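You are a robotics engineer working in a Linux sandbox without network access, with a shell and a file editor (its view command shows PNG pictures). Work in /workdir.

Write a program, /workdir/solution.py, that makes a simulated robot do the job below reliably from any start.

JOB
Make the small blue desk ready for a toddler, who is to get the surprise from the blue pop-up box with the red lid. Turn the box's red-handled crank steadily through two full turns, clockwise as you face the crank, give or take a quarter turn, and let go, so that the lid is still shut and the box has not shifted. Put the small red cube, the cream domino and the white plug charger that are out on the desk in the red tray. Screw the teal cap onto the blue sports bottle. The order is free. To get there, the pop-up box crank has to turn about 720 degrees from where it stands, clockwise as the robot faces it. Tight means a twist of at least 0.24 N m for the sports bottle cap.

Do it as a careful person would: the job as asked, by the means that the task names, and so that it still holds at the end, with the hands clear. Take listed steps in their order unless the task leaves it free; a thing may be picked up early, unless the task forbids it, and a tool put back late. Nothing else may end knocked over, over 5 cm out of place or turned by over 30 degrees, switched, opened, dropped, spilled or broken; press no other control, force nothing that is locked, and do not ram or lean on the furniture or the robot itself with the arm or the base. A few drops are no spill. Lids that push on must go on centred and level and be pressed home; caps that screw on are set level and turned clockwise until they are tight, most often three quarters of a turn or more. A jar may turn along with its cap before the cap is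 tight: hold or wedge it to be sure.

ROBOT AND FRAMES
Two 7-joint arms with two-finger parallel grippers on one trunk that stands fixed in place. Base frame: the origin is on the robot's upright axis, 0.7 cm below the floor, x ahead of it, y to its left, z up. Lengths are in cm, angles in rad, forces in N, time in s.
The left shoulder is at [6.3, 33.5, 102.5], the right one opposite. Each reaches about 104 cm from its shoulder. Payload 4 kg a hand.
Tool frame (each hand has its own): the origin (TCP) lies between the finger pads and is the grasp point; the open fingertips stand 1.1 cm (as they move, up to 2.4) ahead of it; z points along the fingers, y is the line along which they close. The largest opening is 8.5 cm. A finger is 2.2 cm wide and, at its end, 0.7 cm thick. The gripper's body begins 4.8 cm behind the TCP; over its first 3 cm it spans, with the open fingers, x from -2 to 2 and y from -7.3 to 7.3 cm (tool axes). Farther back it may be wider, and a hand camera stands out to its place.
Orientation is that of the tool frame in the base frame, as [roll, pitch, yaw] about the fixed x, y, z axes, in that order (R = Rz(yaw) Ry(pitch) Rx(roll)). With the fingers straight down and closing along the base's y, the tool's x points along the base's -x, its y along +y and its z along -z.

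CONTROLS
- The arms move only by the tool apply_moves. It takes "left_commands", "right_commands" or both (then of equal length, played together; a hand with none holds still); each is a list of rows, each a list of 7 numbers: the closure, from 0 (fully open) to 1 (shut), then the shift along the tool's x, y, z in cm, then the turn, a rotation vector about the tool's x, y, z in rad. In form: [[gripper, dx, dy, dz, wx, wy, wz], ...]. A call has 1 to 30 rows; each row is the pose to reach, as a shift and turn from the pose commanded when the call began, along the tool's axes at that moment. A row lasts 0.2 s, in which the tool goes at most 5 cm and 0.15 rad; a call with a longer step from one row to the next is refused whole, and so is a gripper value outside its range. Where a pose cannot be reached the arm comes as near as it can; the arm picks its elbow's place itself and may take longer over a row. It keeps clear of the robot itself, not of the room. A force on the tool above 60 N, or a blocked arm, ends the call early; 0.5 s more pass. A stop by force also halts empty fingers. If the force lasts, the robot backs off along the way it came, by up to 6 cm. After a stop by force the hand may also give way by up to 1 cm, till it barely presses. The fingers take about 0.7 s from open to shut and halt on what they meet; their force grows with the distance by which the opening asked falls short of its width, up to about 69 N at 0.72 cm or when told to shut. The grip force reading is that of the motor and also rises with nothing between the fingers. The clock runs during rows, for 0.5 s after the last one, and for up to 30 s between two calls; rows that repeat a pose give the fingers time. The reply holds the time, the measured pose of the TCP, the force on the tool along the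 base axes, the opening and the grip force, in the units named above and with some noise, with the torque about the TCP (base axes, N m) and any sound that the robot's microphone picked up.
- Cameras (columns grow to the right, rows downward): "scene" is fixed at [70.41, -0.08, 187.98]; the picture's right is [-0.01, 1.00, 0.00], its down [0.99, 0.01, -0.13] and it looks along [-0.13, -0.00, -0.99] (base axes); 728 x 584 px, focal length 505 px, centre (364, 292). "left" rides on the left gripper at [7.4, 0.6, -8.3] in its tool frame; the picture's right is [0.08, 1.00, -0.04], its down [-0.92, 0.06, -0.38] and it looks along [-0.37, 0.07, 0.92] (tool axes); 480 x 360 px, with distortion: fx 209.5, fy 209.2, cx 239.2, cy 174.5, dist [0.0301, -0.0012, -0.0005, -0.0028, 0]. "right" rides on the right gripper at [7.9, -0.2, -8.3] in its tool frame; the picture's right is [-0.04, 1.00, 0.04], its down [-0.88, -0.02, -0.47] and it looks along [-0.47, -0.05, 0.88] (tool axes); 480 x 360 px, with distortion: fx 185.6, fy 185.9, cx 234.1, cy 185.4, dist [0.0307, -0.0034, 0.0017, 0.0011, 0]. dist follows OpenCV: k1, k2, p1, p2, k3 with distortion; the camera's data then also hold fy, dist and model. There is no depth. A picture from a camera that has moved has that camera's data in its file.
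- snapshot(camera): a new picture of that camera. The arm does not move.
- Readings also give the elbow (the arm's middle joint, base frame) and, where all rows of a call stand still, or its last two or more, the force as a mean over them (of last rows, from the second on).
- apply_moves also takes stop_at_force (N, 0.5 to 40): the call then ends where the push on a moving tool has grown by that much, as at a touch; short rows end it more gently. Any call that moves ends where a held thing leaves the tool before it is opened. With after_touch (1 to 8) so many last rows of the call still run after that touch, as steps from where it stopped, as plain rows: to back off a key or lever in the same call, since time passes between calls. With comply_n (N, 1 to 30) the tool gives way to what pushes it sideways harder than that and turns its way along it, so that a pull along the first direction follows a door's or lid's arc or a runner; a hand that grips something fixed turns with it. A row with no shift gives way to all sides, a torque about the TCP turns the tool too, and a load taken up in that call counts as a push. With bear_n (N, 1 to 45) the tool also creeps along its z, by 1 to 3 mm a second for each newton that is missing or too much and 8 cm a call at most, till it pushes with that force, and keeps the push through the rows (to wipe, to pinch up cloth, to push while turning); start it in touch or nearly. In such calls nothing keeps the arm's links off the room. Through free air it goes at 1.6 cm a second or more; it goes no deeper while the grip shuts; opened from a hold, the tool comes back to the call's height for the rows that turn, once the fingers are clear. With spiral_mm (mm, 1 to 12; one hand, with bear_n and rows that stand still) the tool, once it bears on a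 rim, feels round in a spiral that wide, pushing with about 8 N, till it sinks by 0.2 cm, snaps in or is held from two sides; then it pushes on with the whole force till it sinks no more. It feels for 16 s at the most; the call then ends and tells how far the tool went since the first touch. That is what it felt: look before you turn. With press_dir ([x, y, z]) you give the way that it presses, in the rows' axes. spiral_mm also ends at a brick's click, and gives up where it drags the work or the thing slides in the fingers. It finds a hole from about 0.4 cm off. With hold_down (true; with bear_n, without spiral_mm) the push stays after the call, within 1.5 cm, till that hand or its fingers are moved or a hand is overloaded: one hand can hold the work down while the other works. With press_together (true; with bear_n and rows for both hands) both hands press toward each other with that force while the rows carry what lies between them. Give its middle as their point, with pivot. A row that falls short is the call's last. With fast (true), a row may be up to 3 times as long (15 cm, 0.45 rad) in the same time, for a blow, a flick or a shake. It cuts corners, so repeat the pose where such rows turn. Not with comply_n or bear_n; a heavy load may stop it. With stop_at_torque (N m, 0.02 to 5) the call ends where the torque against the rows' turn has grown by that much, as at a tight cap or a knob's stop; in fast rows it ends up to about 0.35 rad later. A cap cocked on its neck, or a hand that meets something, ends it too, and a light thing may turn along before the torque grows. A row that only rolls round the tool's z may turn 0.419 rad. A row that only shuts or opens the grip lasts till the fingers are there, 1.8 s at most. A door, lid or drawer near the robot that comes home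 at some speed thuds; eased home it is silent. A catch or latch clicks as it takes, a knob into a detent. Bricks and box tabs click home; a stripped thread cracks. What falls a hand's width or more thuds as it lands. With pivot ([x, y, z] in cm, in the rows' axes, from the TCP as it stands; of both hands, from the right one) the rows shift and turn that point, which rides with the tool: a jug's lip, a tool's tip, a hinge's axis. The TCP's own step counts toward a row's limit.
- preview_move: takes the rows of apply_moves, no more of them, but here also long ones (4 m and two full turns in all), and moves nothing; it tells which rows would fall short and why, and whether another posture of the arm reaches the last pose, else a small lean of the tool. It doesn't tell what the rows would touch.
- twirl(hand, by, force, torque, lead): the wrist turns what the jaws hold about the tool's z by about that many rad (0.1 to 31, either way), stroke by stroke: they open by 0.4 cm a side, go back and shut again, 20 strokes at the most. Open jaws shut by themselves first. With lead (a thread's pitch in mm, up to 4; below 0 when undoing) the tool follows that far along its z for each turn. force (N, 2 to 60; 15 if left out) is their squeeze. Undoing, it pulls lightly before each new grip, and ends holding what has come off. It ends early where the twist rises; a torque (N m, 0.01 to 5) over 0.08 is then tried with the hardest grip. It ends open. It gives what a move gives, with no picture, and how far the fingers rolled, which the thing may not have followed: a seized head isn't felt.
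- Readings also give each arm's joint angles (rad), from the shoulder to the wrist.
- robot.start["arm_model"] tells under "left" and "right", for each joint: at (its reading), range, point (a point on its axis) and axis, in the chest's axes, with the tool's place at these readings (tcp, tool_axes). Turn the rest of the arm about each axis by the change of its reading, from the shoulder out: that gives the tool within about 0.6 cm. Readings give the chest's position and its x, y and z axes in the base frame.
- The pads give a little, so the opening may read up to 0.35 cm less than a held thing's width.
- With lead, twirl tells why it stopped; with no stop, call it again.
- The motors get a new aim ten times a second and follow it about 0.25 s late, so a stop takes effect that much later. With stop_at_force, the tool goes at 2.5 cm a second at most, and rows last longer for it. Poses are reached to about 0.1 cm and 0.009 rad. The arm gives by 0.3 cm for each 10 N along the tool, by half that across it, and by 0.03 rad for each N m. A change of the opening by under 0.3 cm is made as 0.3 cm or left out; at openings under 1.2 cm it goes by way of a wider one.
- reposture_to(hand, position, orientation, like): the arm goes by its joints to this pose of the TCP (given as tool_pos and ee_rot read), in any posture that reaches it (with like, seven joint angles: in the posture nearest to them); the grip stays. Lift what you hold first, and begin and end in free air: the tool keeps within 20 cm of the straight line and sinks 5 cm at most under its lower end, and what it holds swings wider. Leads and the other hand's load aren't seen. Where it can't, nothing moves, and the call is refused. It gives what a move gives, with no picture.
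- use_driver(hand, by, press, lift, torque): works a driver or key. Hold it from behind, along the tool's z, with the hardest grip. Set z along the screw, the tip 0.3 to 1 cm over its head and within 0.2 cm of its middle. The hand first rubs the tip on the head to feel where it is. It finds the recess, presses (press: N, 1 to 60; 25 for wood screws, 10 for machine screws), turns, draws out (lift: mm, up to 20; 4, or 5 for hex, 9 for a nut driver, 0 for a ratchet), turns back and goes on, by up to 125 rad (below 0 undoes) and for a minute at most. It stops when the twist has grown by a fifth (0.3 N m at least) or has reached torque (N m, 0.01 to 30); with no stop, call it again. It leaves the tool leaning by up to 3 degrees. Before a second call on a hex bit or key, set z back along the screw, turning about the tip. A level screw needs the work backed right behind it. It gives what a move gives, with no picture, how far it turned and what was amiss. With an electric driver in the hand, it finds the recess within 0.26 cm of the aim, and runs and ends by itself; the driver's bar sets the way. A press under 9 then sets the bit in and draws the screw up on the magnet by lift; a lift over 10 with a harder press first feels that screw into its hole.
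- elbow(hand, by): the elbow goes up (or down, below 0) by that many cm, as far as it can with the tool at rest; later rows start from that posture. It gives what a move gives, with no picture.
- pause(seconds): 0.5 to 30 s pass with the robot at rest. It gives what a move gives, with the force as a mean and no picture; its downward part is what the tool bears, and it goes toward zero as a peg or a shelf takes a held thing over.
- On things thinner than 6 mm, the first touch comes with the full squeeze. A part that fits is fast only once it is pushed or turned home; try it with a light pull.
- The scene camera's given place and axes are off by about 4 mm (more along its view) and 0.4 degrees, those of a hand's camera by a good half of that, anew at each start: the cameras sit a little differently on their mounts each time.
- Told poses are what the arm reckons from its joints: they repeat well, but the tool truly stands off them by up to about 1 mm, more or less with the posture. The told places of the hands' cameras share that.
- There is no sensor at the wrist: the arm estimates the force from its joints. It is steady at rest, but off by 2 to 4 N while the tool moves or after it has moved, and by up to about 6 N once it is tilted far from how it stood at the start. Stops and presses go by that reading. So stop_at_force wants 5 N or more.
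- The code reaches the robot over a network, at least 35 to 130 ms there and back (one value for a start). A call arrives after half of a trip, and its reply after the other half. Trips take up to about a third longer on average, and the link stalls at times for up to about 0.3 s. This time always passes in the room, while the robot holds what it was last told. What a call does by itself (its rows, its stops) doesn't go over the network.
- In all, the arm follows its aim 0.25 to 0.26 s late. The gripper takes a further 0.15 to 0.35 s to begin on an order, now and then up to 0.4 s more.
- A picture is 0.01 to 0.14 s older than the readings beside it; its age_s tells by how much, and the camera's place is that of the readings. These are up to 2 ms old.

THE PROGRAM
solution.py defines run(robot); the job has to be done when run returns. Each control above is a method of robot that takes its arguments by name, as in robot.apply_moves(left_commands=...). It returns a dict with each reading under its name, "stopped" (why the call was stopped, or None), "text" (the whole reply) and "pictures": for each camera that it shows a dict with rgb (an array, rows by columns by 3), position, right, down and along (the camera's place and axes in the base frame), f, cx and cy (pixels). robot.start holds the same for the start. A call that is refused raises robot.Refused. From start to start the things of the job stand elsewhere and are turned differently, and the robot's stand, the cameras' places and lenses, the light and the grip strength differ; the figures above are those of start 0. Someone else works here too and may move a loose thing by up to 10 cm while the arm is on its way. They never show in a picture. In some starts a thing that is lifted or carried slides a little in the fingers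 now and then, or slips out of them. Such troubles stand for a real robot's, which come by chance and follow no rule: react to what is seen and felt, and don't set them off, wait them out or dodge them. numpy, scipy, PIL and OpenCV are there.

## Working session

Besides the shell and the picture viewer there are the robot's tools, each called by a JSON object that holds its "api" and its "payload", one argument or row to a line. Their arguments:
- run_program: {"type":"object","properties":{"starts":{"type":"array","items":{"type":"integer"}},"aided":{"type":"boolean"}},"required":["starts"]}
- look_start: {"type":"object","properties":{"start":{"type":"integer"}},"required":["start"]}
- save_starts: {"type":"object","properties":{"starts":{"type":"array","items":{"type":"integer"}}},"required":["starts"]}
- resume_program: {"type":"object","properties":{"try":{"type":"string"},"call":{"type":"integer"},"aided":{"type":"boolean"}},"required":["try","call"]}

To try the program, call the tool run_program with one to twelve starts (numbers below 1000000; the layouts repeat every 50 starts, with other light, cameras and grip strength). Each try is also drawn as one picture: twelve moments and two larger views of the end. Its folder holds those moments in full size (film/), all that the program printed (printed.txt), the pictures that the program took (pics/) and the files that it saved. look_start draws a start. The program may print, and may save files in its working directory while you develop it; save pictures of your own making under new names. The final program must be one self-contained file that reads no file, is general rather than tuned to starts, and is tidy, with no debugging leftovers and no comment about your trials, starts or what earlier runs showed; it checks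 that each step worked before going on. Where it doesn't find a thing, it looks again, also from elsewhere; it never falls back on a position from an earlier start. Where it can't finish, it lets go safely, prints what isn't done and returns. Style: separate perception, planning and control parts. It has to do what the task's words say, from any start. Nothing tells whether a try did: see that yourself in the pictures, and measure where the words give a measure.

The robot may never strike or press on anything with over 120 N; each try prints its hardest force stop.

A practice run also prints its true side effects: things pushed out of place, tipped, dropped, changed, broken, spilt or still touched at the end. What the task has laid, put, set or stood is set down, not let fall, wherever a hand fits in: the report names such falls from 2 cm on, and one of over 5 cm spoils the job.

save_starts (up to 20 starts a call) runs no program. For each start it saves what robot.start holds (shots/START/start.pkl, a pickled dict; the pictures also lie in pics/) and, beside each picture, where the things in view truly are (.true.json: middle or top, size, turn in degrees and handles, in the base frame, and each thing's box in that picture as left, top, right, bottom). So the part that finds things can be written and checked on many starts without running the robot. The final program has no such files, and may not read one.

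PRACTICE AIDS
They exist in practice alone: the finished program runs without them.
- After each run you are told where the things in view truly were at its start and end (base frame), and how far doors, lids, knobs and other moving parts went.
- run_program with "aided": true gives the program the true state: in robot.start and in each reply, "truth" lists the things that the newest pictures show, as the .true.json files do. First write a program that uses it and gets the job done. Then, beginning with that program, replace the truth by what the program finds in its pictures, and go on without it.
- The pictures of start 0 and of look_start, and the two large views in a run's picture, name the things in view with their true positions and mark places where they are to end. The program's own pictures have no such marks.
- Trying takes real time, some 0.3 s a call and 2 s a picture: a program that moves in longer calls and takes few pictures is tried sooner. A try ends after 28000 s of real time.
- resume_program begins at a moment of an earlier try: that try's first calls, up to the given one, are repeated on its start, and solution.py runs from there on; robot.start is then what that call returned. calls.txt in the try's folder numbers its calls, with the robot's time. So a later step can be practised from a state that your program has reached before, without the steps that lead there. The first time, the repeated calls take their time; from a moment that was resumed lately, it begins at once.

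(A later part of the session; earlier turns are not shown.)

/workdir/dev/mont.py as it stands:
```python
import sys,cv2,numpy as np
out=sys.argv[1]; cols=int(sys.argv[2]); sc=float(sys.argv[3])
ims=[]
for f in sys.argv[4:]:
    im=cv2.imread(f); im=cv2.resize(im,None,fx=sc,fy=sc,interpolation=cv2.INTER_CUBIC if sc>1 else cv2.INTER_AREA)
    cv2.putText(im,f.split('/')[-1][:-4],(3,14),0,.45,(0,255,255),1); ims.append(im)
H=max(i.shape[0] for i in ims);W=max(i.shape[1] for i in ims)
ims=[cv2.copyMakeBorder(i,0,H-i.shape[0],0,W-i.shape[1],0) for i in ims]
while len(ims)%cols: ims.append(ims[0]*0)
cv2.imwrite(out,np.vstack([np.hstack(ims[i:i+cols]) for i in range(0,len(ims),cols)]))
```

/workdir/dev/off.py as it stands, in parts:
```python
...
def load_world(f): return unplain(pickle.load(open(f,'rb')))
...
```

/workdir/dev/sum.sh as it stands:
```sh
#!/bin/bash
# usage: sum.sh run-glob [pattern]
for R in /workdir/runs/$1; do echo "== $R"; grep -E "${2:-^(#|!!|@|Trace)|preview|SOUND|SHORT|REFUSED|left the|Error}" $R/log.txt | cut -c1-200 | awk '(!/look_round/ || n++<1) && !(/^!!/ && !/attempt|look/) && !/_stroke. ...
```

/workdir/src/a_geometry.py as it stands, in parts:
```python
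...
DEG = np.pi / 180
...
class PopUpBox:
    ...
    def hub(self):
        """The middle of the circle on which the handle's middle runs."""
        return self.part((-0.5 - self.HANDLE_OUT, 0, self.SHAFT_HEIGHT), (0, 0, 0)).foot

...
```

```bash
cd /workdir && sed -n 1,360p src/e_job.py
```

```text
# =============================================================================
# The job
# =============================================================================

class Station:
    """The robot at the desk: what it knows, how it looks about and how its hands get around."""

    def __init__(self, robot):
        self.link = Link(robot)
        self.arms = {side: Arm(self.link, side) for side in SIDES}
        pictures = robot.start["pictures"]
        self.camera_offsets = {side: camera_offset(View(pictures[side]), arm.pose)
                               for side, arm in self.arms.items()}
        middle = rough_desk_middle(View(pictures["scene"]))
        self.rest_poses = {side: rest_pose(side, middle) for side in SIDES}
        self.world = None
        self.is_level_felt = False

    def view(self, camera):
        left, right = (arm.balls() for arm in self.arms.values())
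        view = View(self.link.picture(camera), left.joined(right))
        if camera in self.arms:
            view.eye = view.eye + self.arms[camera].pose.axes @ self.camera_offsets[camera]
        if self.world is not None:
            view.desk_outline = self.world.outline()
        return view

    def look_round(self):
        """Survey the desk with both hands out of the way."""
        self.world = survey([self.view(camera) for camera in ("scene", *SIDES)], self.world)

    def first_survey(self):
        """Find the desk and its things; while the box isn't found, the hands try other places to look from."""
        self.stand_back()
        for aside, ahead in ((-14, 0), (10, 0), (-8, 8)):
            if self.world is None:
                for side, arm in self.arms.items():
                    arm.move(self.rest_poses[side].shifted((ahead, aside * SIDES[side], 0)))
                self.look_round()
                for side, arm in self.arms.items():
                    arm.move(self.rest_poses[side])
        if self.world is None:
            raise Setback("the pop-up box isn't to be seen")
        self.look_from_elsewhere()

    def look_from_elsewhere(self):
        """Look for what is missing from places over the desk: in two views at a time, and then in each alone."""
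        world = self.world
        if not world.missing:
            return
        views = [self.view("scene")]
        for side, pose in sorted(lookout_poses(world), key=lambda each: each[0]):
            if world.missing:
                with suppress(Setback):
                    self.rest(self.arms[other_side(side)])
                    self.travel(self.arms[side], pose)
                    views.append(self.view(side))
                    find_things(views[-2:], world, world.missing)
        self.rest(*self.arms.values())
        for view in views:
            find_things([view], world, world.missing)

    def confirm(self, name, seen):
        """Enter what a close look shows of a thing; one that it doesn't show has to be found again."""
        if seen is None:
            self.world.missing |= {name}
            raise Setback(f"the {name} isn't where it was")
        self.world.enter(name, seen)
        return seen

    def obstacles(self, arm, *but):
        return self.world.obstacles(*but) + [self.world.desk, self.arms[other_side(arm.side)].balls()]

    def _try_travel(self, arm, goal, but=(), low=False, then=()):
        ways = routes(arm.side, arm.pose, goal, arm.hand, self.obstacles(arm, *but), self.world.desk, low)
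        way = next((way for way in islice(ways, 8) if arm.can_follow([*way, *then])), None)
        if way is None:
            return False
        with suppress(OutOfReach):
            arm.move(*way, step=2.5 if low else 3.5)
        arm.raise_elbow()
        return np.linalg.norm(arm.pose.p - goal.p) < 2

    def _ready_pose(self, arm, pose):
        return ready_pose(arm.side, pose, self.world.desk, self.obstacles(arm))

    def is_resting(self, arm):
        return np.linalg.norm(arm.pose.p - self.rest_poses[arm.side].p) < 2

    def travel(self, arm, goal, *but, low=False, then=()):
        """Take a hand to goal, clear of everything but the things named, so that it can go on through then.

        With low, a load is kept near the desk. Otherwise the arm takes a fitting posture high over
        the desk's front when it leaves its rest, and again if it can't get there as it stands.
        """
        ready = self._ready_pose(arm, goal)
        if self.is_resting(arm):
            arm.reposture(ready)
        if self._try_travel(arm, goal, but, low, then):
            return
        if not low and self._try_travel(arm, self._ready_pose(arm, arm.pose), but):
            arm.reposture(ready)
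        if not self._try_travel(arm, goal, but, low, then):
            raise OutOfReach(f"there is no clear way for the {arm.side} hand")

    def rest(self, *arms):
        """Take empty hands out of the way."""
        for arm in arms:
            pose = self.rest_poses[arm.side]
            if self.world is not None and not self.is_resting(arm):
                way_out = escape(arm.side, arm.pose, arm.hand, self.obstacles(arm))
                if way_out is not None:
                    arm.move(way_out, step=1.5)
                if not self._try_travel(arm, self._ready_pose(arm, arm.pose)):
                    self.travel(arm, pose)
            if not self.is_resting(arm) or arm.is_twisted():
                arm.reposture(pose)
            if not self.is_resting(arm):
                arm.move(pose)
            arm.open_to(FULL_OPENING)

    def stand_back(self):
        """Let go of everything, take both hands out of the way and look at the desk."""
        for _, arm in product(range(3), self.arms.values()):
            with suppress(Setback):
                if arm.load is not None:
                    self._lower_load(arm)
                self.rest(arm)
        self.look_round()

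    @contextmanager
    def carrying(self, arm, solid, name):
        """The gripped thing is part of the hand for now; after a setback it is put back.

        One that has slipped and was caught again by the closing fingers is set down on the spot.
        """
        arm.carry(solid)
        try:
            yield
        except Setback:
            if arm.load is None:
                self.world.missing |= {name}
            elif apart(arm.pose.p, arm.taken_at.p) > 1:
                arm.move(arm.pose.raised(2), step=1.0)
                self.travel(arm, arm.taken_at.raised(2), name, low=True)
            if arm.is_gripping:
                self._lower_load(arm)
            raise

    @staticmethod
    def _lower_load(arm):
        """Set what the hand holds down on what is under it."""
        arm.lower_to(arm.taken_at.p[2])
        arm.open_to(min(arm.opening + 1.5, FULL_OPENING))


class Task:
    """One part of the job; it is attempted until a look at the desk shows that it is done."""

    def __init__(self, station, *needs):
        self.station, self.needs = station, needs
        self.attempts = self.dead_ends = 0

    def has_its_things(self):
        return self.station.world.missing.isdisjoint(self.needs)

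    def choose(self, plans):
        """The best plan; the next one after two attempts, or after one that the arms couldn't follow."""
        if not plans:
            raise Setback("there is no way for the hands to do it")
        return plans[(self.attempts + self.dead_ends) // 2 % len(plans)]


class Stowing(Task):
    """Put one small thing in the tray."""
    DRAG_FORCE = 8.0

    def __init__(self, station, name):
        super().__init__(station, name, "tray")
        self.name = name

    def __str__(self):
        return f"putting the {self.name} in the tray"

    def is_done(self):
        world = self.station.world
        return self.has_its_things() and world.tray.holds(world.items[self.name])

    def attempt(self):
        """Plan, and plan anew if a close look shows that the item has moved."""
        for _ in range(3):
            grasp, find_spots = self._plan()
            if self._slide_free() if grasp is None else self._transfer(grasp, find_spots):
                return
        raise Setback(f"the {self.name} doesn't stay in its place")

    def _plan(self):
        """A grasp and where it takes the item: to the tray or, failing that, to a handier place."""
        world = self.station.world
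        item = world.items[self.name]
        grasps = item_grasps(world, item)
        for find_spots in (self._tray_spots, desk_spots):
            useful = useful_grasps(world, item, grasps, find_spots(world, item))
            if useful:
                return self.choose(useful), find_spots
        return None, None

    def _approach(self, arm, opening, above, pose):
        """Bring a hand over the item; returns the pose corrected by a close look, or None if it has moved."""
        station, world = self.station, self.station.world
        item = world.items[self.name]
        station.rest(station.arms[other_side(arm.side)])
        arm.open_to(opening)
        station.travel(arm, above, then=[pose])
        area = Solid(item.body.foot, (10, 10, 0))
        seen = find_items([station.view(arm.side)], world, area).get(self.name)
        seen = station.confirm(self.name, seen and seen.aligned_with(item))
        has_moved = np.linalg.norm(seen.whole.corners() - item.whole.corners(), axis=1).max() > 0.8
        return None if has_moved else moved_with(pose, item.body, seen.body)

    def _transfer(self, grasp, find_spots):
        station, arm = self.station, self.station.arms[grasp.side]
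        pose = self._approach(arm, grasp.opening, grasp.above, grasp.pose)
        if pose is None:
            return False
        grasp = self._pick(arm, grasp._replace(pose=pose))
        with station.carrying(arm, station.world.items[self.name].whole, self.name):
            arm.move(arm.pose.raised(CARRY_HEIGHT), step=1.0)
            self._set_down(arm, grasp, find_spots)
        arm.move(arm.pose.raised(5), step=1.5)
        return True

    def _slide_free(self):
        """Slide an item that no hand can grip to where there is more room."""
        world = self.station.world
        item = world.items[self.name]
        slide = self.choose(plan_slides(world, item))
        arm, stroke = self.station.arms[slide.side], slide.end.p - slide.start.p
        if self._approach(arm, 0.0, slide.way[0], slide.start) is None:
            return False
        start = slide.start.shifted(world.items[self.name].body.foot - item.body.foot)
        arm.settle(start.raised(4))
        if arm.feel(start.raised(-1.1), force=6.0, step=0.3) and arm.pose.p[2] > start.p[2] + 0.75:
            raise Setback(f"the fingers met something beside the {self.name}")
        if slide.is_on_top:
            with arm.pressing_down(self.DRAG_FORCE):
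                arm.move(arm.aim.shifted(stroke), step=0.5)
        else:
            arm.settle(Pose(at_height(start.p, arm.pose.p[2] + 0.25), start.axes))
            arm.feel(arm.aim.shifted(stroke))
            arm.move(arm.pose.shifted(-0.1 * stroke))
        arm.move(arm.pose.raised(4), step=1.0)
        return True

    def _tray_spots(self, world, item):
        waiting = [each for each in world.items.values() if not world.tray.holds(each)]
        return tray_spots(world, item, is_last=len(waiting) < 2)

    def _follow(self, arm, pose):
        """Look at the item from close by and return the grasp pose for where it now lies."""
        station, item = self.station, self.station.world.items[self.name]
        seen = station.confirm(self.name, follow_item([station.view(arm.side)], station.world, item))
        return moved_with(pose, item.body, seen.body)

    def _pick(self, arm, grasp):
        station, pose = self.station, grasp.pose
        near = station.world.items[self.name].body.size[2] + 1.5
        arm.move(pose.shifted(-near * pose.axes[:, 2]), step=2.0)
        pose = self._follow(arm, pose)
        arm.settle(pose.shifted(-near * pose.axes[:, 2]))
        if station.world.items[self.name].body.size[2] < THIN:
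            pose = self._touch_desk(arm, pose)
        elif arm.feel(pose) and np.linalg.norm(arm.pose.p - pose.p) > 0.5:
            raise Setback(f"the fingers met something beside the {self.name}")
        if not arm.grip(grasp.width + grasp.excess / 2, 0.7 + grasp.excess / 2):
            arm.open_to(grasp.opening)
            raise Setback(f"the fingers didn't close on the {self.name}")
        turned = np.interp(arm.opening - grasp.width, (0, grasp.excess), (grasp.skew, 0))
        station.world.items[self.name] = station.world.items[self.name].turned(turned)
        return grasp._replace(pose=arm.pose, width=arm.opening)

    def _touch_desk(self, arm, pose):
        """Feel for the desk beside a flat item, and hold the fingertips just over it."""
        world = self.station.world
        arm.settle(pose.raised(1.5))
        if not arm.feel(pose.raised(-2.6), step=0.3):
            raise Setback("the fingers didn't find the desk")
        error = lowest_tip(arm.pose, arm.opening) - world.level
        if abs(error) > (0.4 if self.station.is_level_felt else 1.6):
            self.station.is_level_felt = False
            raise Setback(f"the fingers met something beside the {self.name}")
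        world.raise_level(error)
        self.station.is_level_felt = True
        arm.settle(pose.raised(error))
        return pose.raised(error)

    def _set_down(self, arm, grasp, find_spots):
        station, world = self.station, self.station.world
        item = world.items[self.name]
        for _ in range(4):
            options = cheapest_first(set_down_poses(world, item, grasp, find_spots(world, item), 6))
            option = next((each for each in options if np.isfinite(carry_height(world, item, grasp, each[0]))), None)
            if option is None:
                raise Setback(f"there is no place for the {self.name}")
            pose, spot = option
            station.travel(arm, pose.raised(CARRY_HEIGHT), self.name, low=True)
            before = world.tray.outer
            if apart(before.foot, self._find_tray(arm).outer.foot) < 1.5:
                break
        else:
            raise Setback("the tray doesn't stay in its place")
        if find_spots is not desk_spots:
            pose = moved_with(pose, before, world.tray.outer)
            spot = Solid(world.tray.outer.to_base(before.to_own(spot.foot)), spot.size, spot.yaw)
        arm.settle(pose.raised(2.6))
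        if arm.feel(pose.raised(-0.15), step=0.4) and arm.pose.p[2] > pose.p[2] + 1.0:
            raise Setback(f"the {self.name} met something on its way down")
        arm.open_to(release_opening(grasp.width))
        world.items[self.name] = item.lying_as(spot)
        world.missing |= {self.name}

    def _find_tray(self, arm):
        """The tray as the hand sees it; the other cameras help if it isn't where it was."""
        station, world = self.station, self.station.world
        views = [station.view(arm.side)]
        tray = fit_tray(views, world, world.tray.outer, 1.0, 0.1)
        if tray is None:
            tray = find_tray(views + [station.view("scene"), station.view(other_side(arm.side))], world)
        return station.confirm("tray", tray)


def reach_round_bottle(station, arm, pose, *then):
    """Look at the bottle from the side and put the open fingers round it."""
    world = station.world
    arm.open_to(FULL_OPENING)
    station.travel(arm, backed_off(pose, 9), then=[pose, *then])
    for back in (6.5, 0.0):
        spread = (0.5, 0.5, 0.001, 0.5 if back and not world.is_capped else 0.001)
        hiders = [world.box.body] + (world.cap.solids() if world.is_capped else [])
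        before = world.bottle
        seen = station.confirm("bottle", fit_bottle([station.view(arm.side)], before, spread, 1.0, hiders))
        pose = pose.shifted(seen.mouth - before.mouth)
        world.stand_bottle(seen)
        arm.move(backed_off(pose, back), step=0.7)


class BottleMoving(Task):
    """Put the bottle back after it has been carried to where both hands reach it."""
    LIFT = 1.7

    def __init__(self, station):
        super().__init__(station, "bottle")
        self.home = None

    def __str__(self):
        return "putting the bottle back"

    def is_done(self):
        if self.home is not None and self.has_its_things() and apart(self.station.world.bottle.foot, self.home) < 2:
            self.home = None
```

```bash
cd /workdir && sed -n 360,710p src/e_job.py
```

```text
            self.home = None
        return self.home is None

    def attempt(self):
        self.carry_to(self.home)

    def carry_to(self, place):
        """Take the bottle by its top and carry it just over the desk."""
        station, world = self.station, self.station.world
        side, poses = self.choose([carry for _, track in bottle_tracks(world, place)
                                   for carry in bottle_carries(world, track)])
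        arm = station.arms[side]
        reach_round_bottle(station, arm, *poses)
        top, height = world.cap.wall if world.is_capped else world.bottle.neck, arm.pose.p[2]
        if self.home is None:
            self.home = world.bottle.foot
        try:
            if not arm.grip(top.size[0], 1.2):
                raise Setback("the fingers didn't close on the bottle")
            self._carry(arm, top, poses[1:])
        finally:
            if arm.load is not None:
                arm.lower_to(height)
            arm.open_to(FULL_OPENING)
            world.stand_bottle(world.bottle.standing_at(arm.pose.p))
            arm.move(backed_off(arm.pose, 8), step=1.0)
        station.rest(arm)

    def _carry(self, arm, top, poses):
        """Lift the gripped bottle and go through poses, watching that it doesn't slide down and drag."""
        arm.carry(top)
        gripped, lifted = self.station.view(arm.side), arm.pose.raised(self.LIFT)
        arm.settle(lifted, step=0.4)
        for pose in interpolate([lifted] + [Pose(at_height(each.p, lifted.p[2]), each.axes) for each in poses], 4, 1):
            arm.move(pose, step=1.0)
            if has_slid(gripped, self.station.view(arm.side), top):
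                raise Setback("the bottle slid in the fingers")


class Capping(Task):
    """Screw the cap onto the bottle: one hand holds the bottle and the other turns the cap."""
    TIGHT_TWIST, SLIPPING_TWIST = 1.0, 0.6
    HOLDING_FORCE = 12.0
    LEAST_TURN, MOST_TURN = 100 * DEG, 720 * DEG

    def __init__(self, station, mover):
        super().__init__(station, "bottle", "cap")
        self.mover = mover
        self.turned = 0.0
        self.is_engaged = self.is_tight = self.was_undone = False

    def __str__(self):
        return "screwing the cap onto the bottle"

    def is_done(self):
        return self.is_tight and self.station.world.is_capped

    def attempt(self):
        station, world = self.station, self.station.world
        if not world.is_capped:
            self.is_engaged = self.is_tight = False
        plan = self.choose(plan_capping(world, self.is_engaged))
        if apart(plan.place, world.bottle.foot) > 0.1:
            self.mover.carry_to(plan.place)
        arm, holder = station.arms[plan.side], station.arms[other_side(plan.side)]
        holds = [self._holding_bottle(holder, plan)]
        if not self.is_engaged:
            holds.insert(0 if plan.is_cap_first else 1, self._holding_cap(arm, plan, world.cap.foot))
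        with ExitStack() as stack:
            for hold in holds:
                stack.enter_context(hold)
            if not self.is_engaged:
                self._set_cap(arm, plan)
            self._screw(arm, holder, plan.strokes)

    @contextmanager
    def _holding_bottle(self, holder, plan):
        station, world = self.station, self.station.world
        try:
            reach_round_bottle(station, holder, plan.hold.shifted(at_height(world.bottle.foot - plan.place, 0)))
            height = holder.pose.p[2]
            try:
                if not holder.grip(world.bottle.body.size[0], 0.7):
                    raise Setback("the fingers didn't close on the bottle")
                with holder.pressing_down(self.HOLDING_FORCE):
                    yield
            finally:
                holder.lower_to(height)
                holder.open_to(FULL_OPENING)
                holder.move(backed_off(holder.aim, 9), step=1.0)
        finally:
            station.rest(holder)

    @contextmanager
    def _holding_cap(self, arm, plan, planned_foot):
        station = self.station
        self._pick_cap(arm, plan.grasp, planned_foot)
        with station.carrying(arm, station.world.cap.solids()[0], "cap"):
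            if not station.world.is_capped:
                arm.move(arm.pose.raised(CAP_LIFT), step=1.0)
                station.travel(arm, neck_views(plan.over)[0], "cap")
            yield

    def _pick_cap(self, arm, grasp, planned_foot):
        """Grip the cap; on the desk it gets a close look, on the bottle the other hand has measured its place."""
        station, world = self.station, self.station.world
        arm.open_to(FULL_OPENING)
        station.travel(arm, grasp.above, then=[grasp.pose])
        if not world.is_capped:
            views = [station.view(arm.side)]
            station.confirm("cap", fit_cap(views, world.cap, (0.7, 0.7, 0.05, 0.1, 0.1), 0.9, tall_things(world)))
        shift = at_height(world.cap.foot - planned_foot, 0)
        arm.settle(grasp.above.shifted(shift))
        if arm.feel(grasp.pose.shifted(shift)) and arm.pose.p[2] > grasp.pose.p[2] + 0.5:
            raise Setback("the fingers met something beside the cap")
        if not arm.grip(world.cap.width, 0.5):
            arm.open_to(FULL_OPENING)
            raise Setback("the fingers didn't close on the cap")

    def _set_cap(self, arm, plan):
        """Set the gripped cap level on the neck, unless it sits there with its thread caught already."""
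        world = self.station.world
        if not (world.is_capped and self._resists_pull(arm)):
            if world.is_capped:
                arm.move(arm.taken_at.raised(CAP_LIFT), step=1.0)
            over = plan.over.shifted(at_height(world.bottle.foot - plan.place, 0))
            if not any(self._engage(arm, self._aim_cap(arm, over)) for _ in range(2)):
                raise Setback("the cap's thread didn't catch")
        arm.open_to(FULL_OPENING)
        world.cap = world.cap.seated_on(world.bottle)
        self.is_engaged, self.turned = True, 0.0
        arm.move(backed_off(arm.pose, 7).raised(1), step=1.0)

    def _engage(self, arm, over):
        """Lower the cap from 1 cm over the mouth, circling a little so that the thread finds its start.

        After a first turn a light pull tells whether it has; if not, the cap is lifted off again.
        """
        world = self.station.world
        seated = over.raised(-1 - Cap.SEAT_DEPTH * world.cap.width)
        arm.move(over.raised(0.5), step=1.5)
        arm.settle(over)
        arm.feel(seated.raised(0.6), force=6.0, step=0.25)
        if arm.pose.p[2] < seated.p[2] + 1.0:
            arm.feel(*helix(seated.raised(0.6), 0.25, 1.2), force=10.0)
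            rested = Pose(at_height(seated.p, arm.pose.p[2]), seated.axes)
            turn = [rested.swung(world.bottle.mouth, -angle) for angle in np.linspace(0, FIRST_TURN, 12)]
            arm.play([pose.raised(-0.3) for pose in turn] + turn[-1:])
            if self._resists_pull(arm):
                return True
        arm.move(Pose(at_height(arm.pose.p, over.p[2] + 0.5), arm.pose.axes), step=0.5)
        return False

    @staticmethod
    def _resists_pull(arm):
        start = arm.aim
        arm.feel(start.raised(1.6), force=10.0, step=0.25)
        if arm.pose.p[2] > start.p[2] + 1.15:
            return False
        arm.move(start, step=0.25)
        return True

    def _aim_cap(self, arm, over):
        """The pose that holds the cap 1 cm over the mouth; one camera measures both."""
        station, world, grip = self.station, self.station.world, arm.taken_at
        views, feet = [], []
        for pose in neck_views(over):
            station.travel(arm, pose, "cap", then=setting_way(over, world.bottle))
            views.append(station.view(arm.side))
            expected = Cap(arm.pose.to_base(grip.to_tool(world.cap.foot) * (1, 0, 1)), world.cap.width,
                           world.cap.yaw + arm.pose.azimuth - grip.azimuth)
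            seen = fit_held_cap(views[-1], expected)
            if seen is not None:
                feet.append(arm.pose.to_tool(seen.foot))
            for part in ((seen or expected).wall, (seen or expected).spout):
                views[-1].paint(views[-1].clear, part.grown(0.2).corners(), 0)
        bottle = fit_neck(views, world.bottle, [])
        if bottle is None or not feet:
            raise Setback("the neck and the cap aren't both to be seen")
        world.bottle, held = bottle, feet[-1] * (1, 0, 1)
        return over.shifted(bottle.mouth + UP - over.to_base(held))

    def _screw(self, arm, holder, azimuths):
        """Tighten the cap; one that jams early may be cocked, so it is undone once to be set anew."""
        station = self.station
        centre = station.world.cap.seated_on(station.world.bottle).wall.middle
        first, last = (side_grip(centre, azimuth) for azimuth in (azimuths[0], azimuths[-1]))
        station.travel(arm, backed_off(first, 7), then=[first, last])
        try:
            self._tighten(arm, holder, first, azimuths[0] - azimuths[-1])
            if self.turned < self.LEAST_TURN and not self.was_undone:
                self.is_engaged, self.was_undone = False, True
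                for _ in np.arange(0, self.turned + FIRST_TURN, azimuths[0] - azimuths[-1]):
                    with self._gripping_cap(arm, last):
                        arm.move(first, turn=0.05)
                raise Setback("the cap jammed early")
        finally:
            arm.move(backed_off(arm.pose, 8), step=1.0)
        self.is_tight = True

    @contextmanager
    def _gripping_cap(self, arm, pose):
        arm.settle(pose, step=1.0)
        try:
            if not arm.grip(self.station.world.cap.width, 0.5):
                raise Setback("the fingers didn't close on the cap")
            yield
        finally:
            arm.open_to(FULL_OPENING)

    def _tighten(self, arm, holder, first, angle):
        """Turn the cap clockwise, stroke by stroke, until it sticks and a fresh grip doesn't turn it on."""
        was_stuck = False
        while self.turned < self.MOST_TURN + was_stuck * angle:
            with self._gripping_cap(arm, first):
                turned, is_stuck = self._stroke(arm, holder, first.p, angle)
            self.turned += turned
            if was_stuck and is_stuck and turned < 22 * DEG:
                return
            was_stuck = is_stuck
        self.is_engaged = False
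        raise Setback("the cap turns without getting tight")

    def _stroke(self, arm, holder, centre, angle):
        """One stroke; returns how far the hand turned and whether the cap stuck or the pads slipped on it."""
        start, calm, twists = arm.aim, twist_between(arm, holder), [0.0, 0.0]
        for done in np.arange(5 * DEG, angle + DEG, 5 * DEG):
            pose = start.swung(centre, -done).raised(-0.2)
            arm.play([pose] * 3)
            twists.append(twist_between(arm, holder) - calm)
            if twists[-1] > self.TIGHT_TWIST or min(twists[-3:]) > self.SLIPPING_TWIST:
                arm.play([pose.swung(centre, 3 * DEG)] * 2)
                return done, True
        return angle, False


class Winding(Task):
    """Turn the crank twice while the other hand keeps the box in its place."""
    GOAL, TOLERANCE = 720 * DEG, 25 * DEG
    LID_FORCE = 18.0

    def __init__(self, station):
        super().__init__(station)
        self.first_angle = station.world.box.crank
        self.turned = self.pushed = 0.0

    def __str__(self):
        return f"turning the crank twice (it has turned {self.turned / DEG:.0f} degrees)"

    def is_done(self):
        self._count(self.station.world.box.crank)
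        return abs(self.turned - self.GOAL) < 2 * self.TOLERANCE

    def _count(self, angle):
        """The crank stands at angle, somewhere on the way that it was last pushed."""
        middle = self.turned + self.pushed / 2
        self.turned, self.pushed = middle + wrap(angle - self.first_angle - middle), 0.0

    def attempt(self):
        station, world = self.station, self.station.world
        cranking, press = self.choose(plan_cranking(world))
        arm, holder = station.arms[cranking.side], station.arms[other_side(cranking.side)]
        for each in (arm, holder):
            each.open_to(0.0)
        station.travel(holder, lid_press(world.box, *press).raised(5))
        station.travel(arm, cranking.lookout(world.box), then=cranking.lap(world.box))
        self._measure_box([station.view(side) for side in SIDES], 0.5)
        if not holder.feel(lid_press(world.box, *press).raised(-1.5), force=6.0):
            raise Setback("the hand didn't find the lid")
        with holder.pressing_down(self.LID_FORCE):
            for _ in range(6):
                if self.turned < self.GOAL - self.TOLERANCE:
                    self._turn(arm, cranking)
                    self._measure_box([station.view(arm.side)], 0.1)
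        holder.move(holder.pose.raised(5), step=1.0)

    def _measure_box(self, views, doubt):
        world = self.station.world
        crank = find_crank(views, world.box)
        if crank is None:
            raise Setback("the crank's handle isn't to be seen")
        box, support, _ = fit_box(views, replace(world.box, crank=crank),
                                  np.r_[np.multiply((1, 1, 1, 0.4, 0.04), doubt), 0.2], 0.8)
        if support < 0.5:
            raise Setback("the box isn't where it was")
        world.box = box
        self._count(box.crank)

    def _turn(self, arm, cranking):
        """Go in behind the handle and push it on at an even pace, for as long as it is seen to follow."""
        station, box = self.station, self.station.world.box
        at, goal = box.crank - Cranking.RUN_UP, box.crank + self.GOAL - self.turned
        arm.settle(cranking.entry(box))
        if arm.feel(cranking.pose(box, at), force=6.0):
            raise Setback("the fingers met the crank on their way in")
        while at < goal:
            angles = cranking.run(at, goal)
            self.pushed, at = angles[-1] - at, angles[-1]
            arm.move(*(cranking.pose(box, angle) for angle in angles))
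            seen = find_crank([station.view(arm.side)], box)
            if seen is None or abs(wrap(seen - at)) > self.TOLERANCE:
                break
            box.crank = seen
            self._count(seen)
        pushed_box = replace(box, crank=at)
        arm.move(cranking.pose(box, at - Cranking.RUN_UP / 2), cranking.pose(box, at - Cranking.RUN_UP),
                 cranking.entry(pushed_box), step=1.0)
        arm.move(cranking.lookout(box))


def work_through(station, tasks, most_attempts=9):
    """Attempt the open tasks, looking at the desk anew after each attempt."""
    while True:
        waiting = [task for task in tasks if not task.is_done() and task.attempts < most_attempts]
        if not waiting:
            return
        task = min(waiting, key=lambda each: each.attempts // 3)
        try:
            if not task.has_its_things():
                station.look_from_elsewhere()
            if not task.has_its_things():
                task.attempts += 2
                raise Setback("not all that it needs is to be seen")
            if not task.is_done():
                task.attempt()
        except Setback as setback:
            print(f"Setback in {task}: {setback}.")
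            task.dead_ends += isinstance(setback, OutOfReach)
        task.attempts += 1
        station.stand_back()


def run(robot):
    station = Station(robot)
    tasks = None
    try:
        station.first_survey()
        mover = BottleMoving(station)
        tasks = [Stowing(station, name) for name in ITEM_NAMES] + [Capping(station, mover), mover, Winding(station)]
        work_through(station, tasks)
    except Setback as setback:
        print(f"Stopped: {setback}.")
    undone = ["the whole job"] if tasks is None else [str(task) for task in tasks if not task.is_done()]
    print(f"Not done: {'; '.join(undone)}." if undone else "The desk is ready.")
```

```bash
cd /workdir && cat dev/lg.sh dev/pc.py dev/ev.sh; dev/lg.sh 034_start33 285 335
```

```text
#!/bin/bash
# usage: lg.sh run from to
awk -v a=$2 -v b=$3 '{n=($1 ~ /^[0-9]+$/)?$1:$2} n>=a && n<=b' /workdir/runs/$1/log.txt | sed -E 's/^ +//; s/ Tz [-0-9.]+ [-0-9.]+//; s/_try_travel<//; s/, / /g' | cut -c1-${4:-170}
import sys,glob,re
def pics(run):
    calls=[int(l.split()[0]) for l in open(f'/workdir/runs/{run}/log.txt') if re.match(r'\s+\d+ snap',l)]
    fs=[f for f in sorted(glob.glob(f'/workdir/runs/{run}/pics/*.png'),key=lambda f:int(f.split('/')[-1].split('_')[0])) if not f.split('/')[-1].startswith('000')]
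    return dict(zip(calls,fs))
if __name__=='__main__':
    p=pics(sys.argv[1]); print(*[p[int(c)] for c in sys.argv[2:]])
#!/bin/bash
/workdir/dev/sum.sh "$1" '^(!!|@|Trace)|^#.*_engage .*False|preview|SOUND|SHORT|REFUSED|left the|Error' | grep -vE "^@.*(frog|lid)" | awk '{if($1=="@"){s=$0; sub(/.*\[/,"",s); sub(/\].*/,"",s); split(s,v," "); if(v[1]^2+v[2]^2+v[3]^2<0.15 && $0!~/box/) next} print}' | cut -c1-150
285 L move<rest<carry_to t 479.1 [61.98 11.52 108.09] F [1.6 -1.3 1.4] w 8.53 0.2 J 0.2 0.4 0.1 2.3 0.5 -1.0 -0.2 E 141 
286 L _try_reposture<reposture<rest<carry_to t 485.1 [37.99 22.79 117.04] F [-0.3 -1.0 0.1] w 8.53 0.0 J -0.2 -0.5 0.0 2.2 -0.8 0.9 1.1 E 139 
# 286 carry_to 0.4s cap - bot -
# 286 attempt 0.4s putting the bottle back
287 snap scene view<look_round<stand_back
288 snap left view<look_round<stand_back
289 snap right view<look_round<stand_back
# 289 look_round 5.2s ['charger' 'domino' 'cube'] tray True bottle True cap True capped True missing 0
290 L open_to t 493.7 [38.0 22.8 117.02] F [-0.2 -0.8 0.2] w 0.0 72.4  
291 R open_to t 495.5 [38.0 -37.23 116.94] F [-1.3 0.0 1.7] w 0.0 64.7  
292 R _try_reposture<reposture<travel t 500.8 [55.01 -18.61 108.17] F [-2.6 1.0 2.3] w 0.0 65.4 J 0.3 0.3 -0.0 1.4 -0.0 1.2 0.0 E 142 
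294 R move<travel t 502.9 [61.11 -17.7 86.13] F [-0.5 0.0 0.3] w 0.0 65.1 J 0.3 0.6 -0.0 1.6 0.0 0.6 0.0 E 136 
295 L _try_reposture<reposture<travel t 510.4 [62.01 11.38 108.26] F [1.6 -0.9 1.0] w 0.0 71.9 J 0.2 0.3 -0.0 2.2 0.5 -0.6 -1.2 E 142 
297 L move<travel t 513.8 [42.58 -15.24 77.39] F [1.3 -0.6 1.2] w 0.0 71.4 J 1.1 1.2 -0.2 2.1 -0.7 -1.4 -0.9 E 118 
298 snap left view
299 snap right view
# 299 _measure_box 0.1s turned 0 61.3 -17.4 78.7
300 R feel t 517.1 [60.71 -17.56 81.38] F [0.7 -0.7 2.0] w 0.0 81.9  STOP in row 12 (right hand): F by as mu
301 R pressing_down<__enter__ t 519.2 [60.93 -17.51 81.34] F [-5.2 -2.9 18.1] w 0.0 81.8  
302 L move<settle<_turn t 520.4 [46.5 -11.39 76.18] F [1.6 -1.0 1.1] w 0.0 72.2  
303 L feel<_turn t 522.8 [50.92 -11.89 76.23] F [1.5 -0.5 0.7] w 0.0 71.0  
304 L move<_turn t 529.4 [50.7 -14.08 69.24] F [-0.3 -1.8 -0.5] w 0.0 71.4  
305 snap left view<_turn
# 305 _count 0.0s 233 true None
306 L move<_turn t 536.2 [50.11 -19.92 70.2] F [-0.8 -2.0 0.0] w 0.0 71.2  
307 snap left view<_turn
# 307 _count 0.0s 501 true None
308 L move<_turn t 541.7 [50.81 -13.75 77.43] F [0.6 0.8 0.9] w 0.0 71.2  
309 snap left view<_turn
310 L move<_turn t 544.2 [46.5 -11.45 76.18] F [1.1 -1.2 -0.4] w 0.0 71.7  
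311 L move<_turn t 545.2 [42.55 -15.22 77.71] F [0.4 -0.6 1.2] w 0.0 71.9  
312 snap left view
# 312 _measure_box 0.1s turned 721 61.4 -17.3 78.9
313 R pressing_down<__exit__ t 546.4 [60.75 -17.59 81.96] F [-0.8 -0.5 0.0] w 0.0 64.7  
314 R move t 547.9 [60.76 -17.59 87.01] F [0.0 -0.4 0.7] w 0.0 64.9  
# 314 attempt 2.0s turning the crank twice (it has turned 721 degrees)
316 L move<rest<stand_back t 551.2 [62.04 11.44 108.2] F [1.1 -1.2 1.7] w 0.0 71.5 J 0.2 0.3 0.0 2.2 0.5 -0.6 -1.3 E 142 
317 L _try_reposture<reposture<rest<stand_back t 558.7 [38.02 22.82 117.05] F [0.4 -0.8 0.3] w 0.0 71.2 J -0.1 -0.5 0.0 2.2 -0.8 0.9 1.1 E 139 
318 L open_to<rest<stand_back t 560.5 [38.03 22.82 117.04] F [0.4 -0.7 0.4] w 8.53 0.1  
320 R move<rest<stand_back t 562.5 [55.03 -18.67 108.25] F [-0.1 -0.6 1.0] w 0.0 64.7 J 0.3 0.3 -0.0 1.4 0.0 1.2 -0.0 E 142 
321 R _try_reposture<reposture<rest<stand_back t 567.8 [38.05 -37.19 116.99] F [-0.3 0.4 -1.0] w 0.0 64.7 J -0.9 -0.4 0.0 2.1 -0.9 1.3 1.6 E 142 
322 R open_to<rest<stand_back t 569.6 [38.06 -37.19 116.99] F [-0.3 0.4 -1.0] w 8.53 0.0  
323 snap scene view<look_round<stand_back
324 snap left view<look_round<stand_back
325 snap right view<look_round<stand_back
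# 325 look_round 4.9s ['charger' 'domino' 'cube'] tray True bottle True cap True capped True missing 0
```

```bash
cd /workdir && ls runs/034_start33/pics | tail -12; python3 dev/mont.py v/m1.png 2 1.6 runs/034_start33/pics/352_left.png runs/034_start33/pics/363_scene.png runs/034_start33/pics/364_left.png runs/034_start33/pics/365_right.png
```

```text
346_left.json
346_left.png
349_left.json
349_left.png
352_left.json
352_left.png
363_scene.json
363_scene.png
364_left.json
364_left.png
365_right.json
365_right.png
```

View /workdir/v/m1.png

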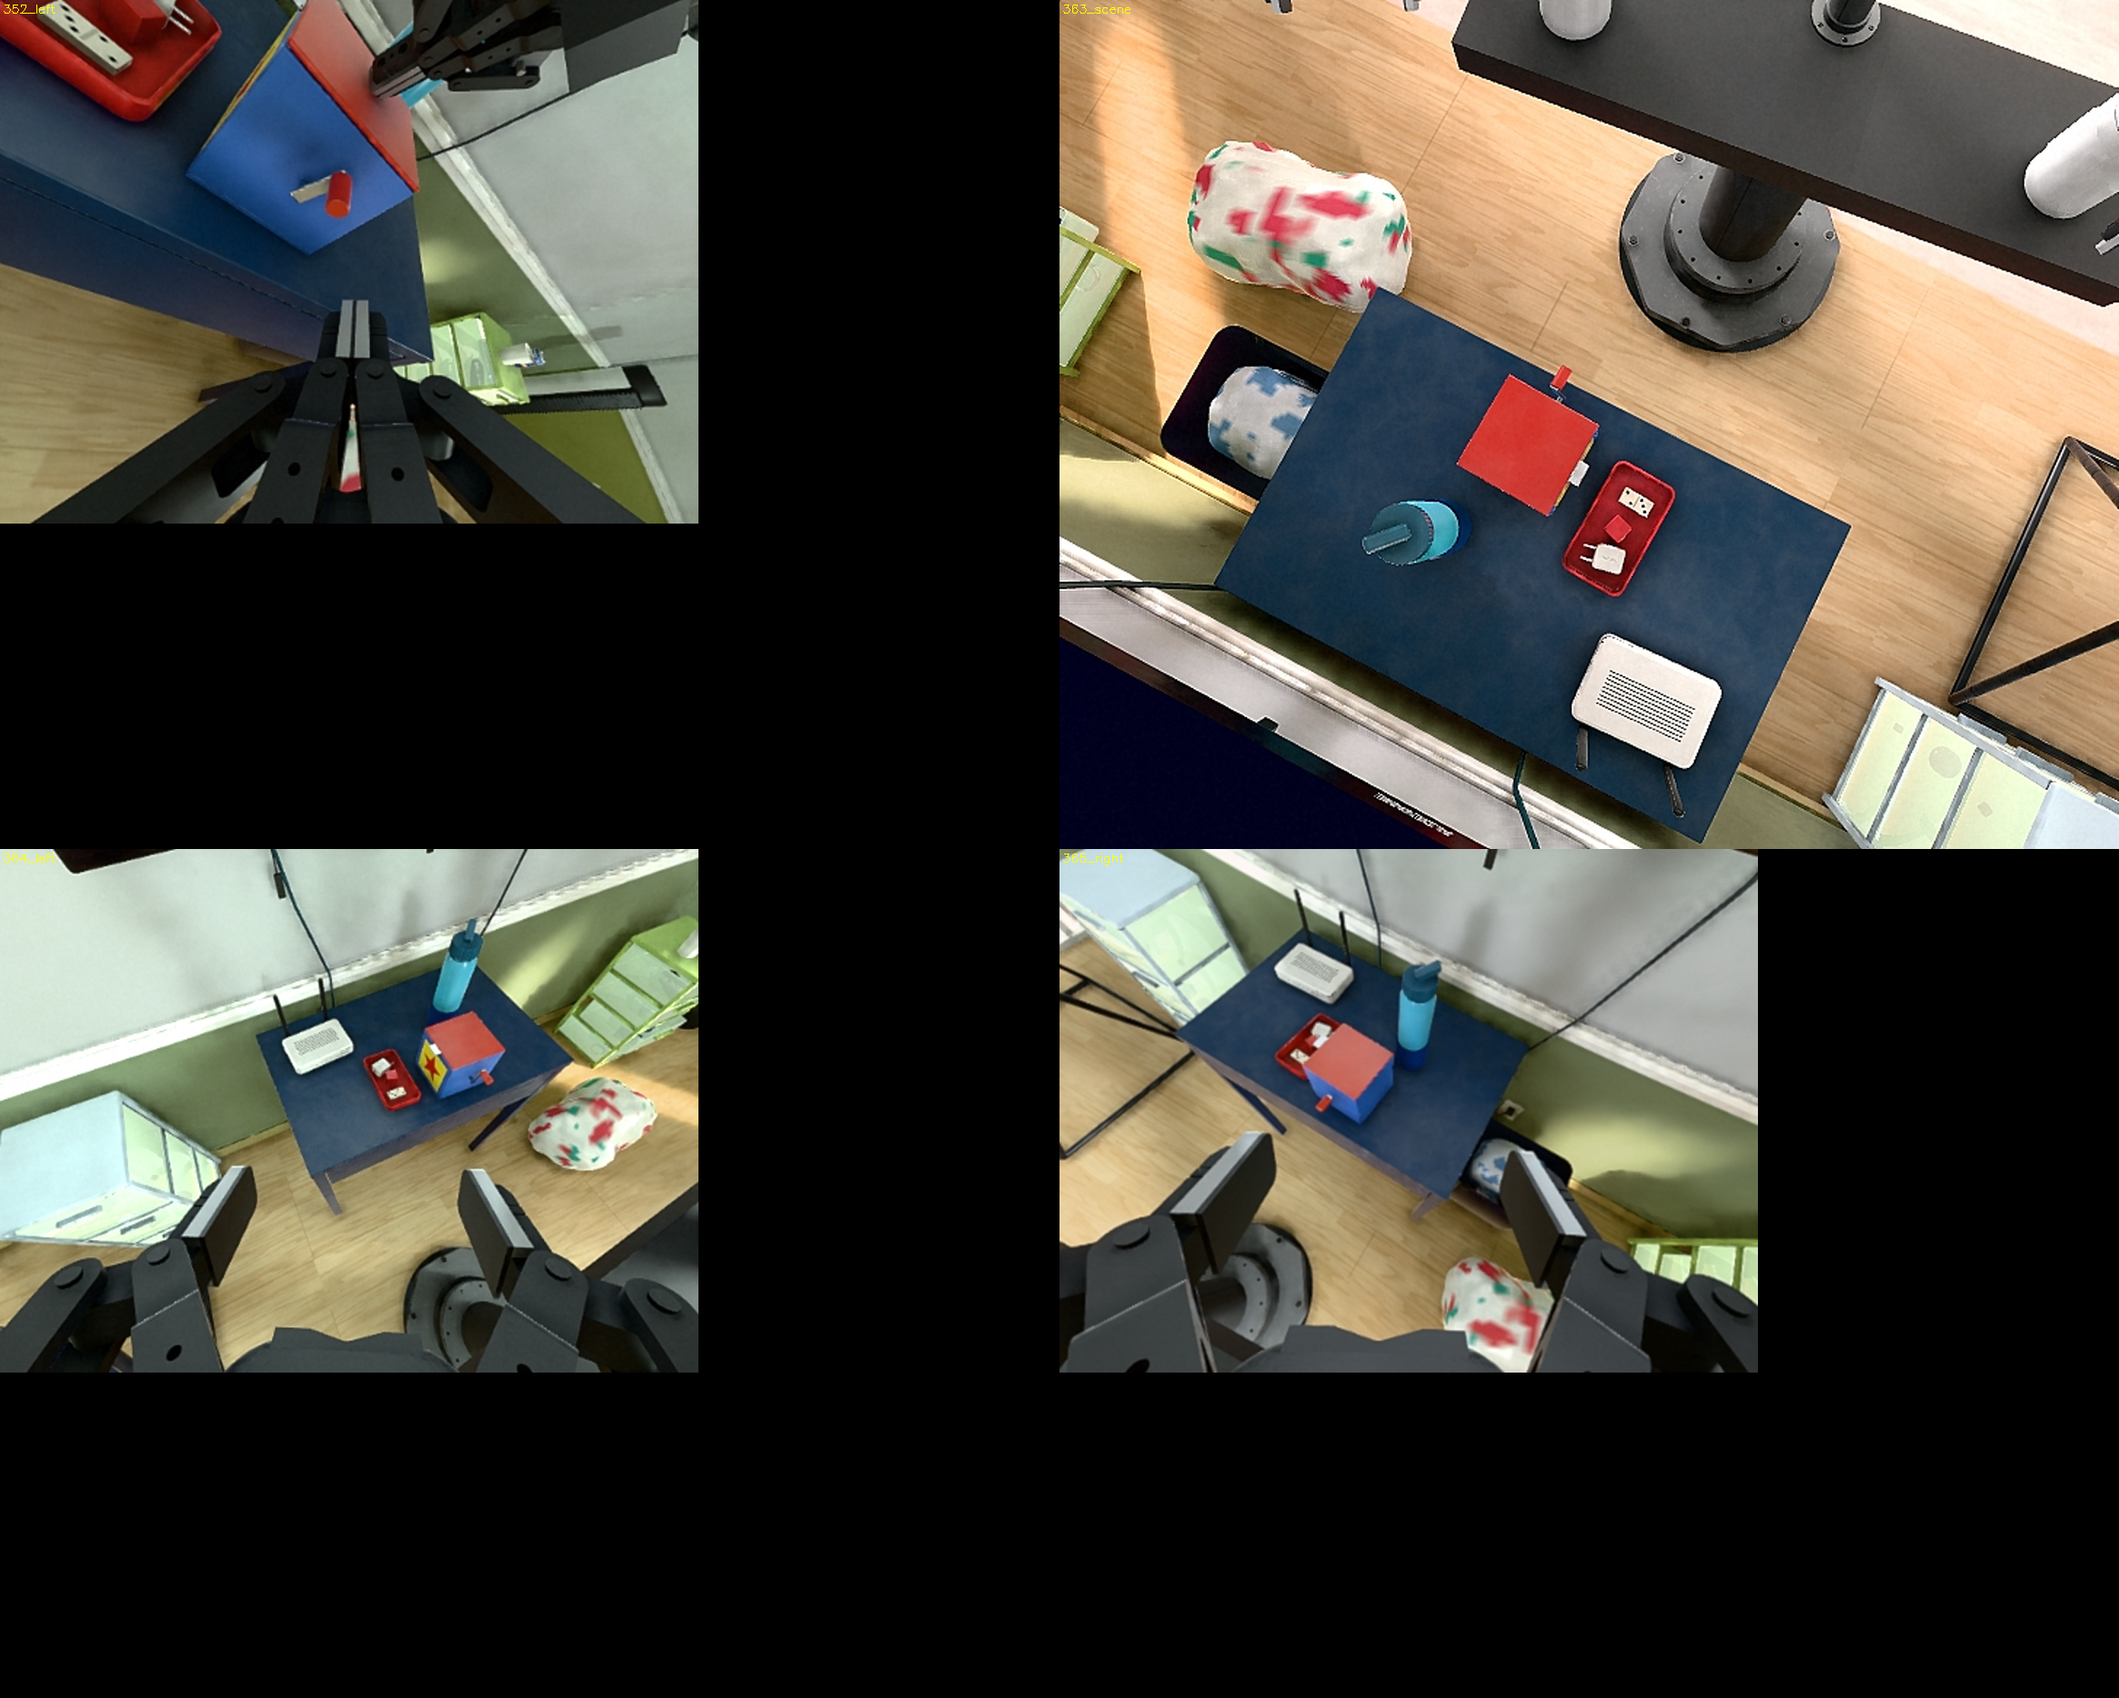

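```bash
cd /workdir && cat runs/034_start33/printed.txt | tail -40; ls runs/034_start33; python3 dev/pc.py 034_start33 298 305 307 309 312
```

```text
Setback in screwing the cap onto the bottle: the bottle slid in the fingers.
The desk is ready.
calls.txt
film
film.png
log.txt
offsets.pkl
pics
printed.txt
slid097.pkl
slid099.pkl
slid120.pkl
slid122.pkl
slid124.pkl
slid274.pkl
slid276.pkl
slid278.pkl
slid280.pkl
solution.py
truth005.json
truth033.json
truth059.json
truth085.json
truth108.json
truth262.json
truth289.json
truth325.json
world005.pkl
world033.pkl
world059.pkl
world085.pkl
world108.pkl
world262.pkl
world289.pkl
world325.pkl
/workdir/runs/034_start33/pics/337_left.png /workdir/runs/034_start33/pics/344_left.png /workdir/runs/034_start33/pics/346_left.png /workdir/runs/034_start33/pics/349_left.png /workdir/runs/034_start33/pics/352_left.png
```

```bash
cd /workdir && python3 dev/mont.py v/m1.png 3 1.4 runs/034_start33/pics/337_left.png runs/034_start33/pics/349_left.png runs/034_start33/pics/352_left.png; cat > /tmp/q.py <<'E'
exec(open('/workdir/dev/off.py').read())
import glob
for f in sorted(glob.glob('/workdir/runs/034_start33/world*.pkl')):
    w=load_world(f); print(f[-12:], round(w.box.crank/DEG,1), w.box.hub.round(2))
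E
python3 /tmp/q.py; cat dev/off.py | head -40
```

```text
world005.pkl -1.5 [ 52.54 -16.48  72.42]
world033.pkl -1.0 [ 52.51 -16.49  72.38]
world059.pkl -1.1 [ 52.49 -16.48  72.4 ]
world085.pkl -1.1 [ 52.49 -16.48  72.41]
world108.pkl -1.1 [ 52.49 -16.5   72.44]
world262.pkl -1.1 [ 52.52 -16.48  72.37]
world289.pkl -0.9 [ 52.52 -16.45  72.34]
world325.pkl 13.9 [ 52.61 -16.06  72.4 ]
import sys,json,glob,time,os
exec('\n'.join(open('/workdir/src/'+f).read() for f in sorted(os.listdir('/workdir/src')) if f.endswith('.py')))
np.set_printoptions(precision=2,suppress=True,linewidth=200)
def pic(f):
    c=json.load(open(f[:-3]+'json')); c['rgb']=cv2.imread(f)[...,::-1]; return c
def tcap(t):
    y=t['yaw']*DEG
    return Cap(at_height(np.array(t['centre'])-heading(y)*(t['size'][0]-t['size'][1])/2,t['foot_top_z'][0]),t['size'][1],y)
NAMES={'cube':'cube block','domino':'domino','charger':'plug charger'}
def f1(*a): return ' '.join('%.1f'%x for x in np.hstack(a))
def errors(w,T):
    o=[]
    L=T.get('pop-up box lid'); C=T.get('pop-up box crank')
    o.append('lev '+f1(w.level-T['domino tray']['foot_top_z'][0]))
    if L: o.append('lid '+f1(w.box.lid_top-L['centre']))
    if C: o.append('hdl '+f1(w.box.handle-C['handles'][0],(w.box.yaw-bearing(C['axis']))/DEG))
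    t=T.get('sports bottle')
    if t: o.append('bot '+(f1(w.bottle.mouth-at_height(t['centre'],t['foot_top_z'][1])) if w.bottle else 'NONE'))
    t=T.get('sports bottle cap')
    if t: o.append('cap '+(f1((w.cap.foot-tcap(t).foot)[:2])+' %d'%(wrap(w.cap.yaw-tcap(t).yaw)/DEG) if w.cap else 'NONE'))
    t=T['domino tray']
    o.append('tray '+(f1((w.tray.outer.foot-t['centre'])[:2],w.tray.outer.size[0]-t['size'][0],wrap(2*(w.tray.outer.yaw-t['yaw']*DEG))/2/DEG) if w.tray else 'NONE'))
    for n,k in (('cube',4),('domino',2),('charger',1)):
        t=T.get(NAMES[n]); i=w.items.get(n)
        if t: o.append(n[:3]+' '+(f1((i.whole.foot-t['centre'])[:2],i.whole.size[2]-t['size'][2])+' %d'%(wrap(k*(i.body.yaw-t['yaw']*DEG))/k/DEG) if i else 'NONE'))
    return '|'.join(o)
def draw(v,parts,sc=1,col=(0,255,255),im=None):
    if im is None: im=cv2.resize(v.rgb[...,::-1].astype(np.uint8),None,fx=sc,fy=sc,interpolation=cv2.INTER_CUBIC)
    for P in parts:
        h=cv2.convexHull((((v.project(P)+.5)*sc-.5)*8).astype(np.int32)); cv2.polylines(im,[h],True,col,1,cv2.LINE_AA,3)
    return im
import pickle
def unplain(x):
    if isinstance(x,tuple) and len(x)==3 and isinstance(x[0],str) and x[0]=='@': return globals()[x[1]](**{k:unplain(v) for k,v in x[2].items()})
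    if isinstance(x,dict): return {k:unplain(v) for k,v in x.items()}
    if isinstance(x,list): return [unplain(v) for v in x]
    return x
def load_world(f): return unplain(pickle.load(open(f,'rb')))
def crop(v,parts,c,sc,half=150,mask=None):
    im=None if mask is None else cv2.resize(np.dstack([np.clip(v.shade(mask)*200,0,255)]*2+[v.mask(mask)*255]).astype(np.uint8),None,fx=sc,fy=sc)
```

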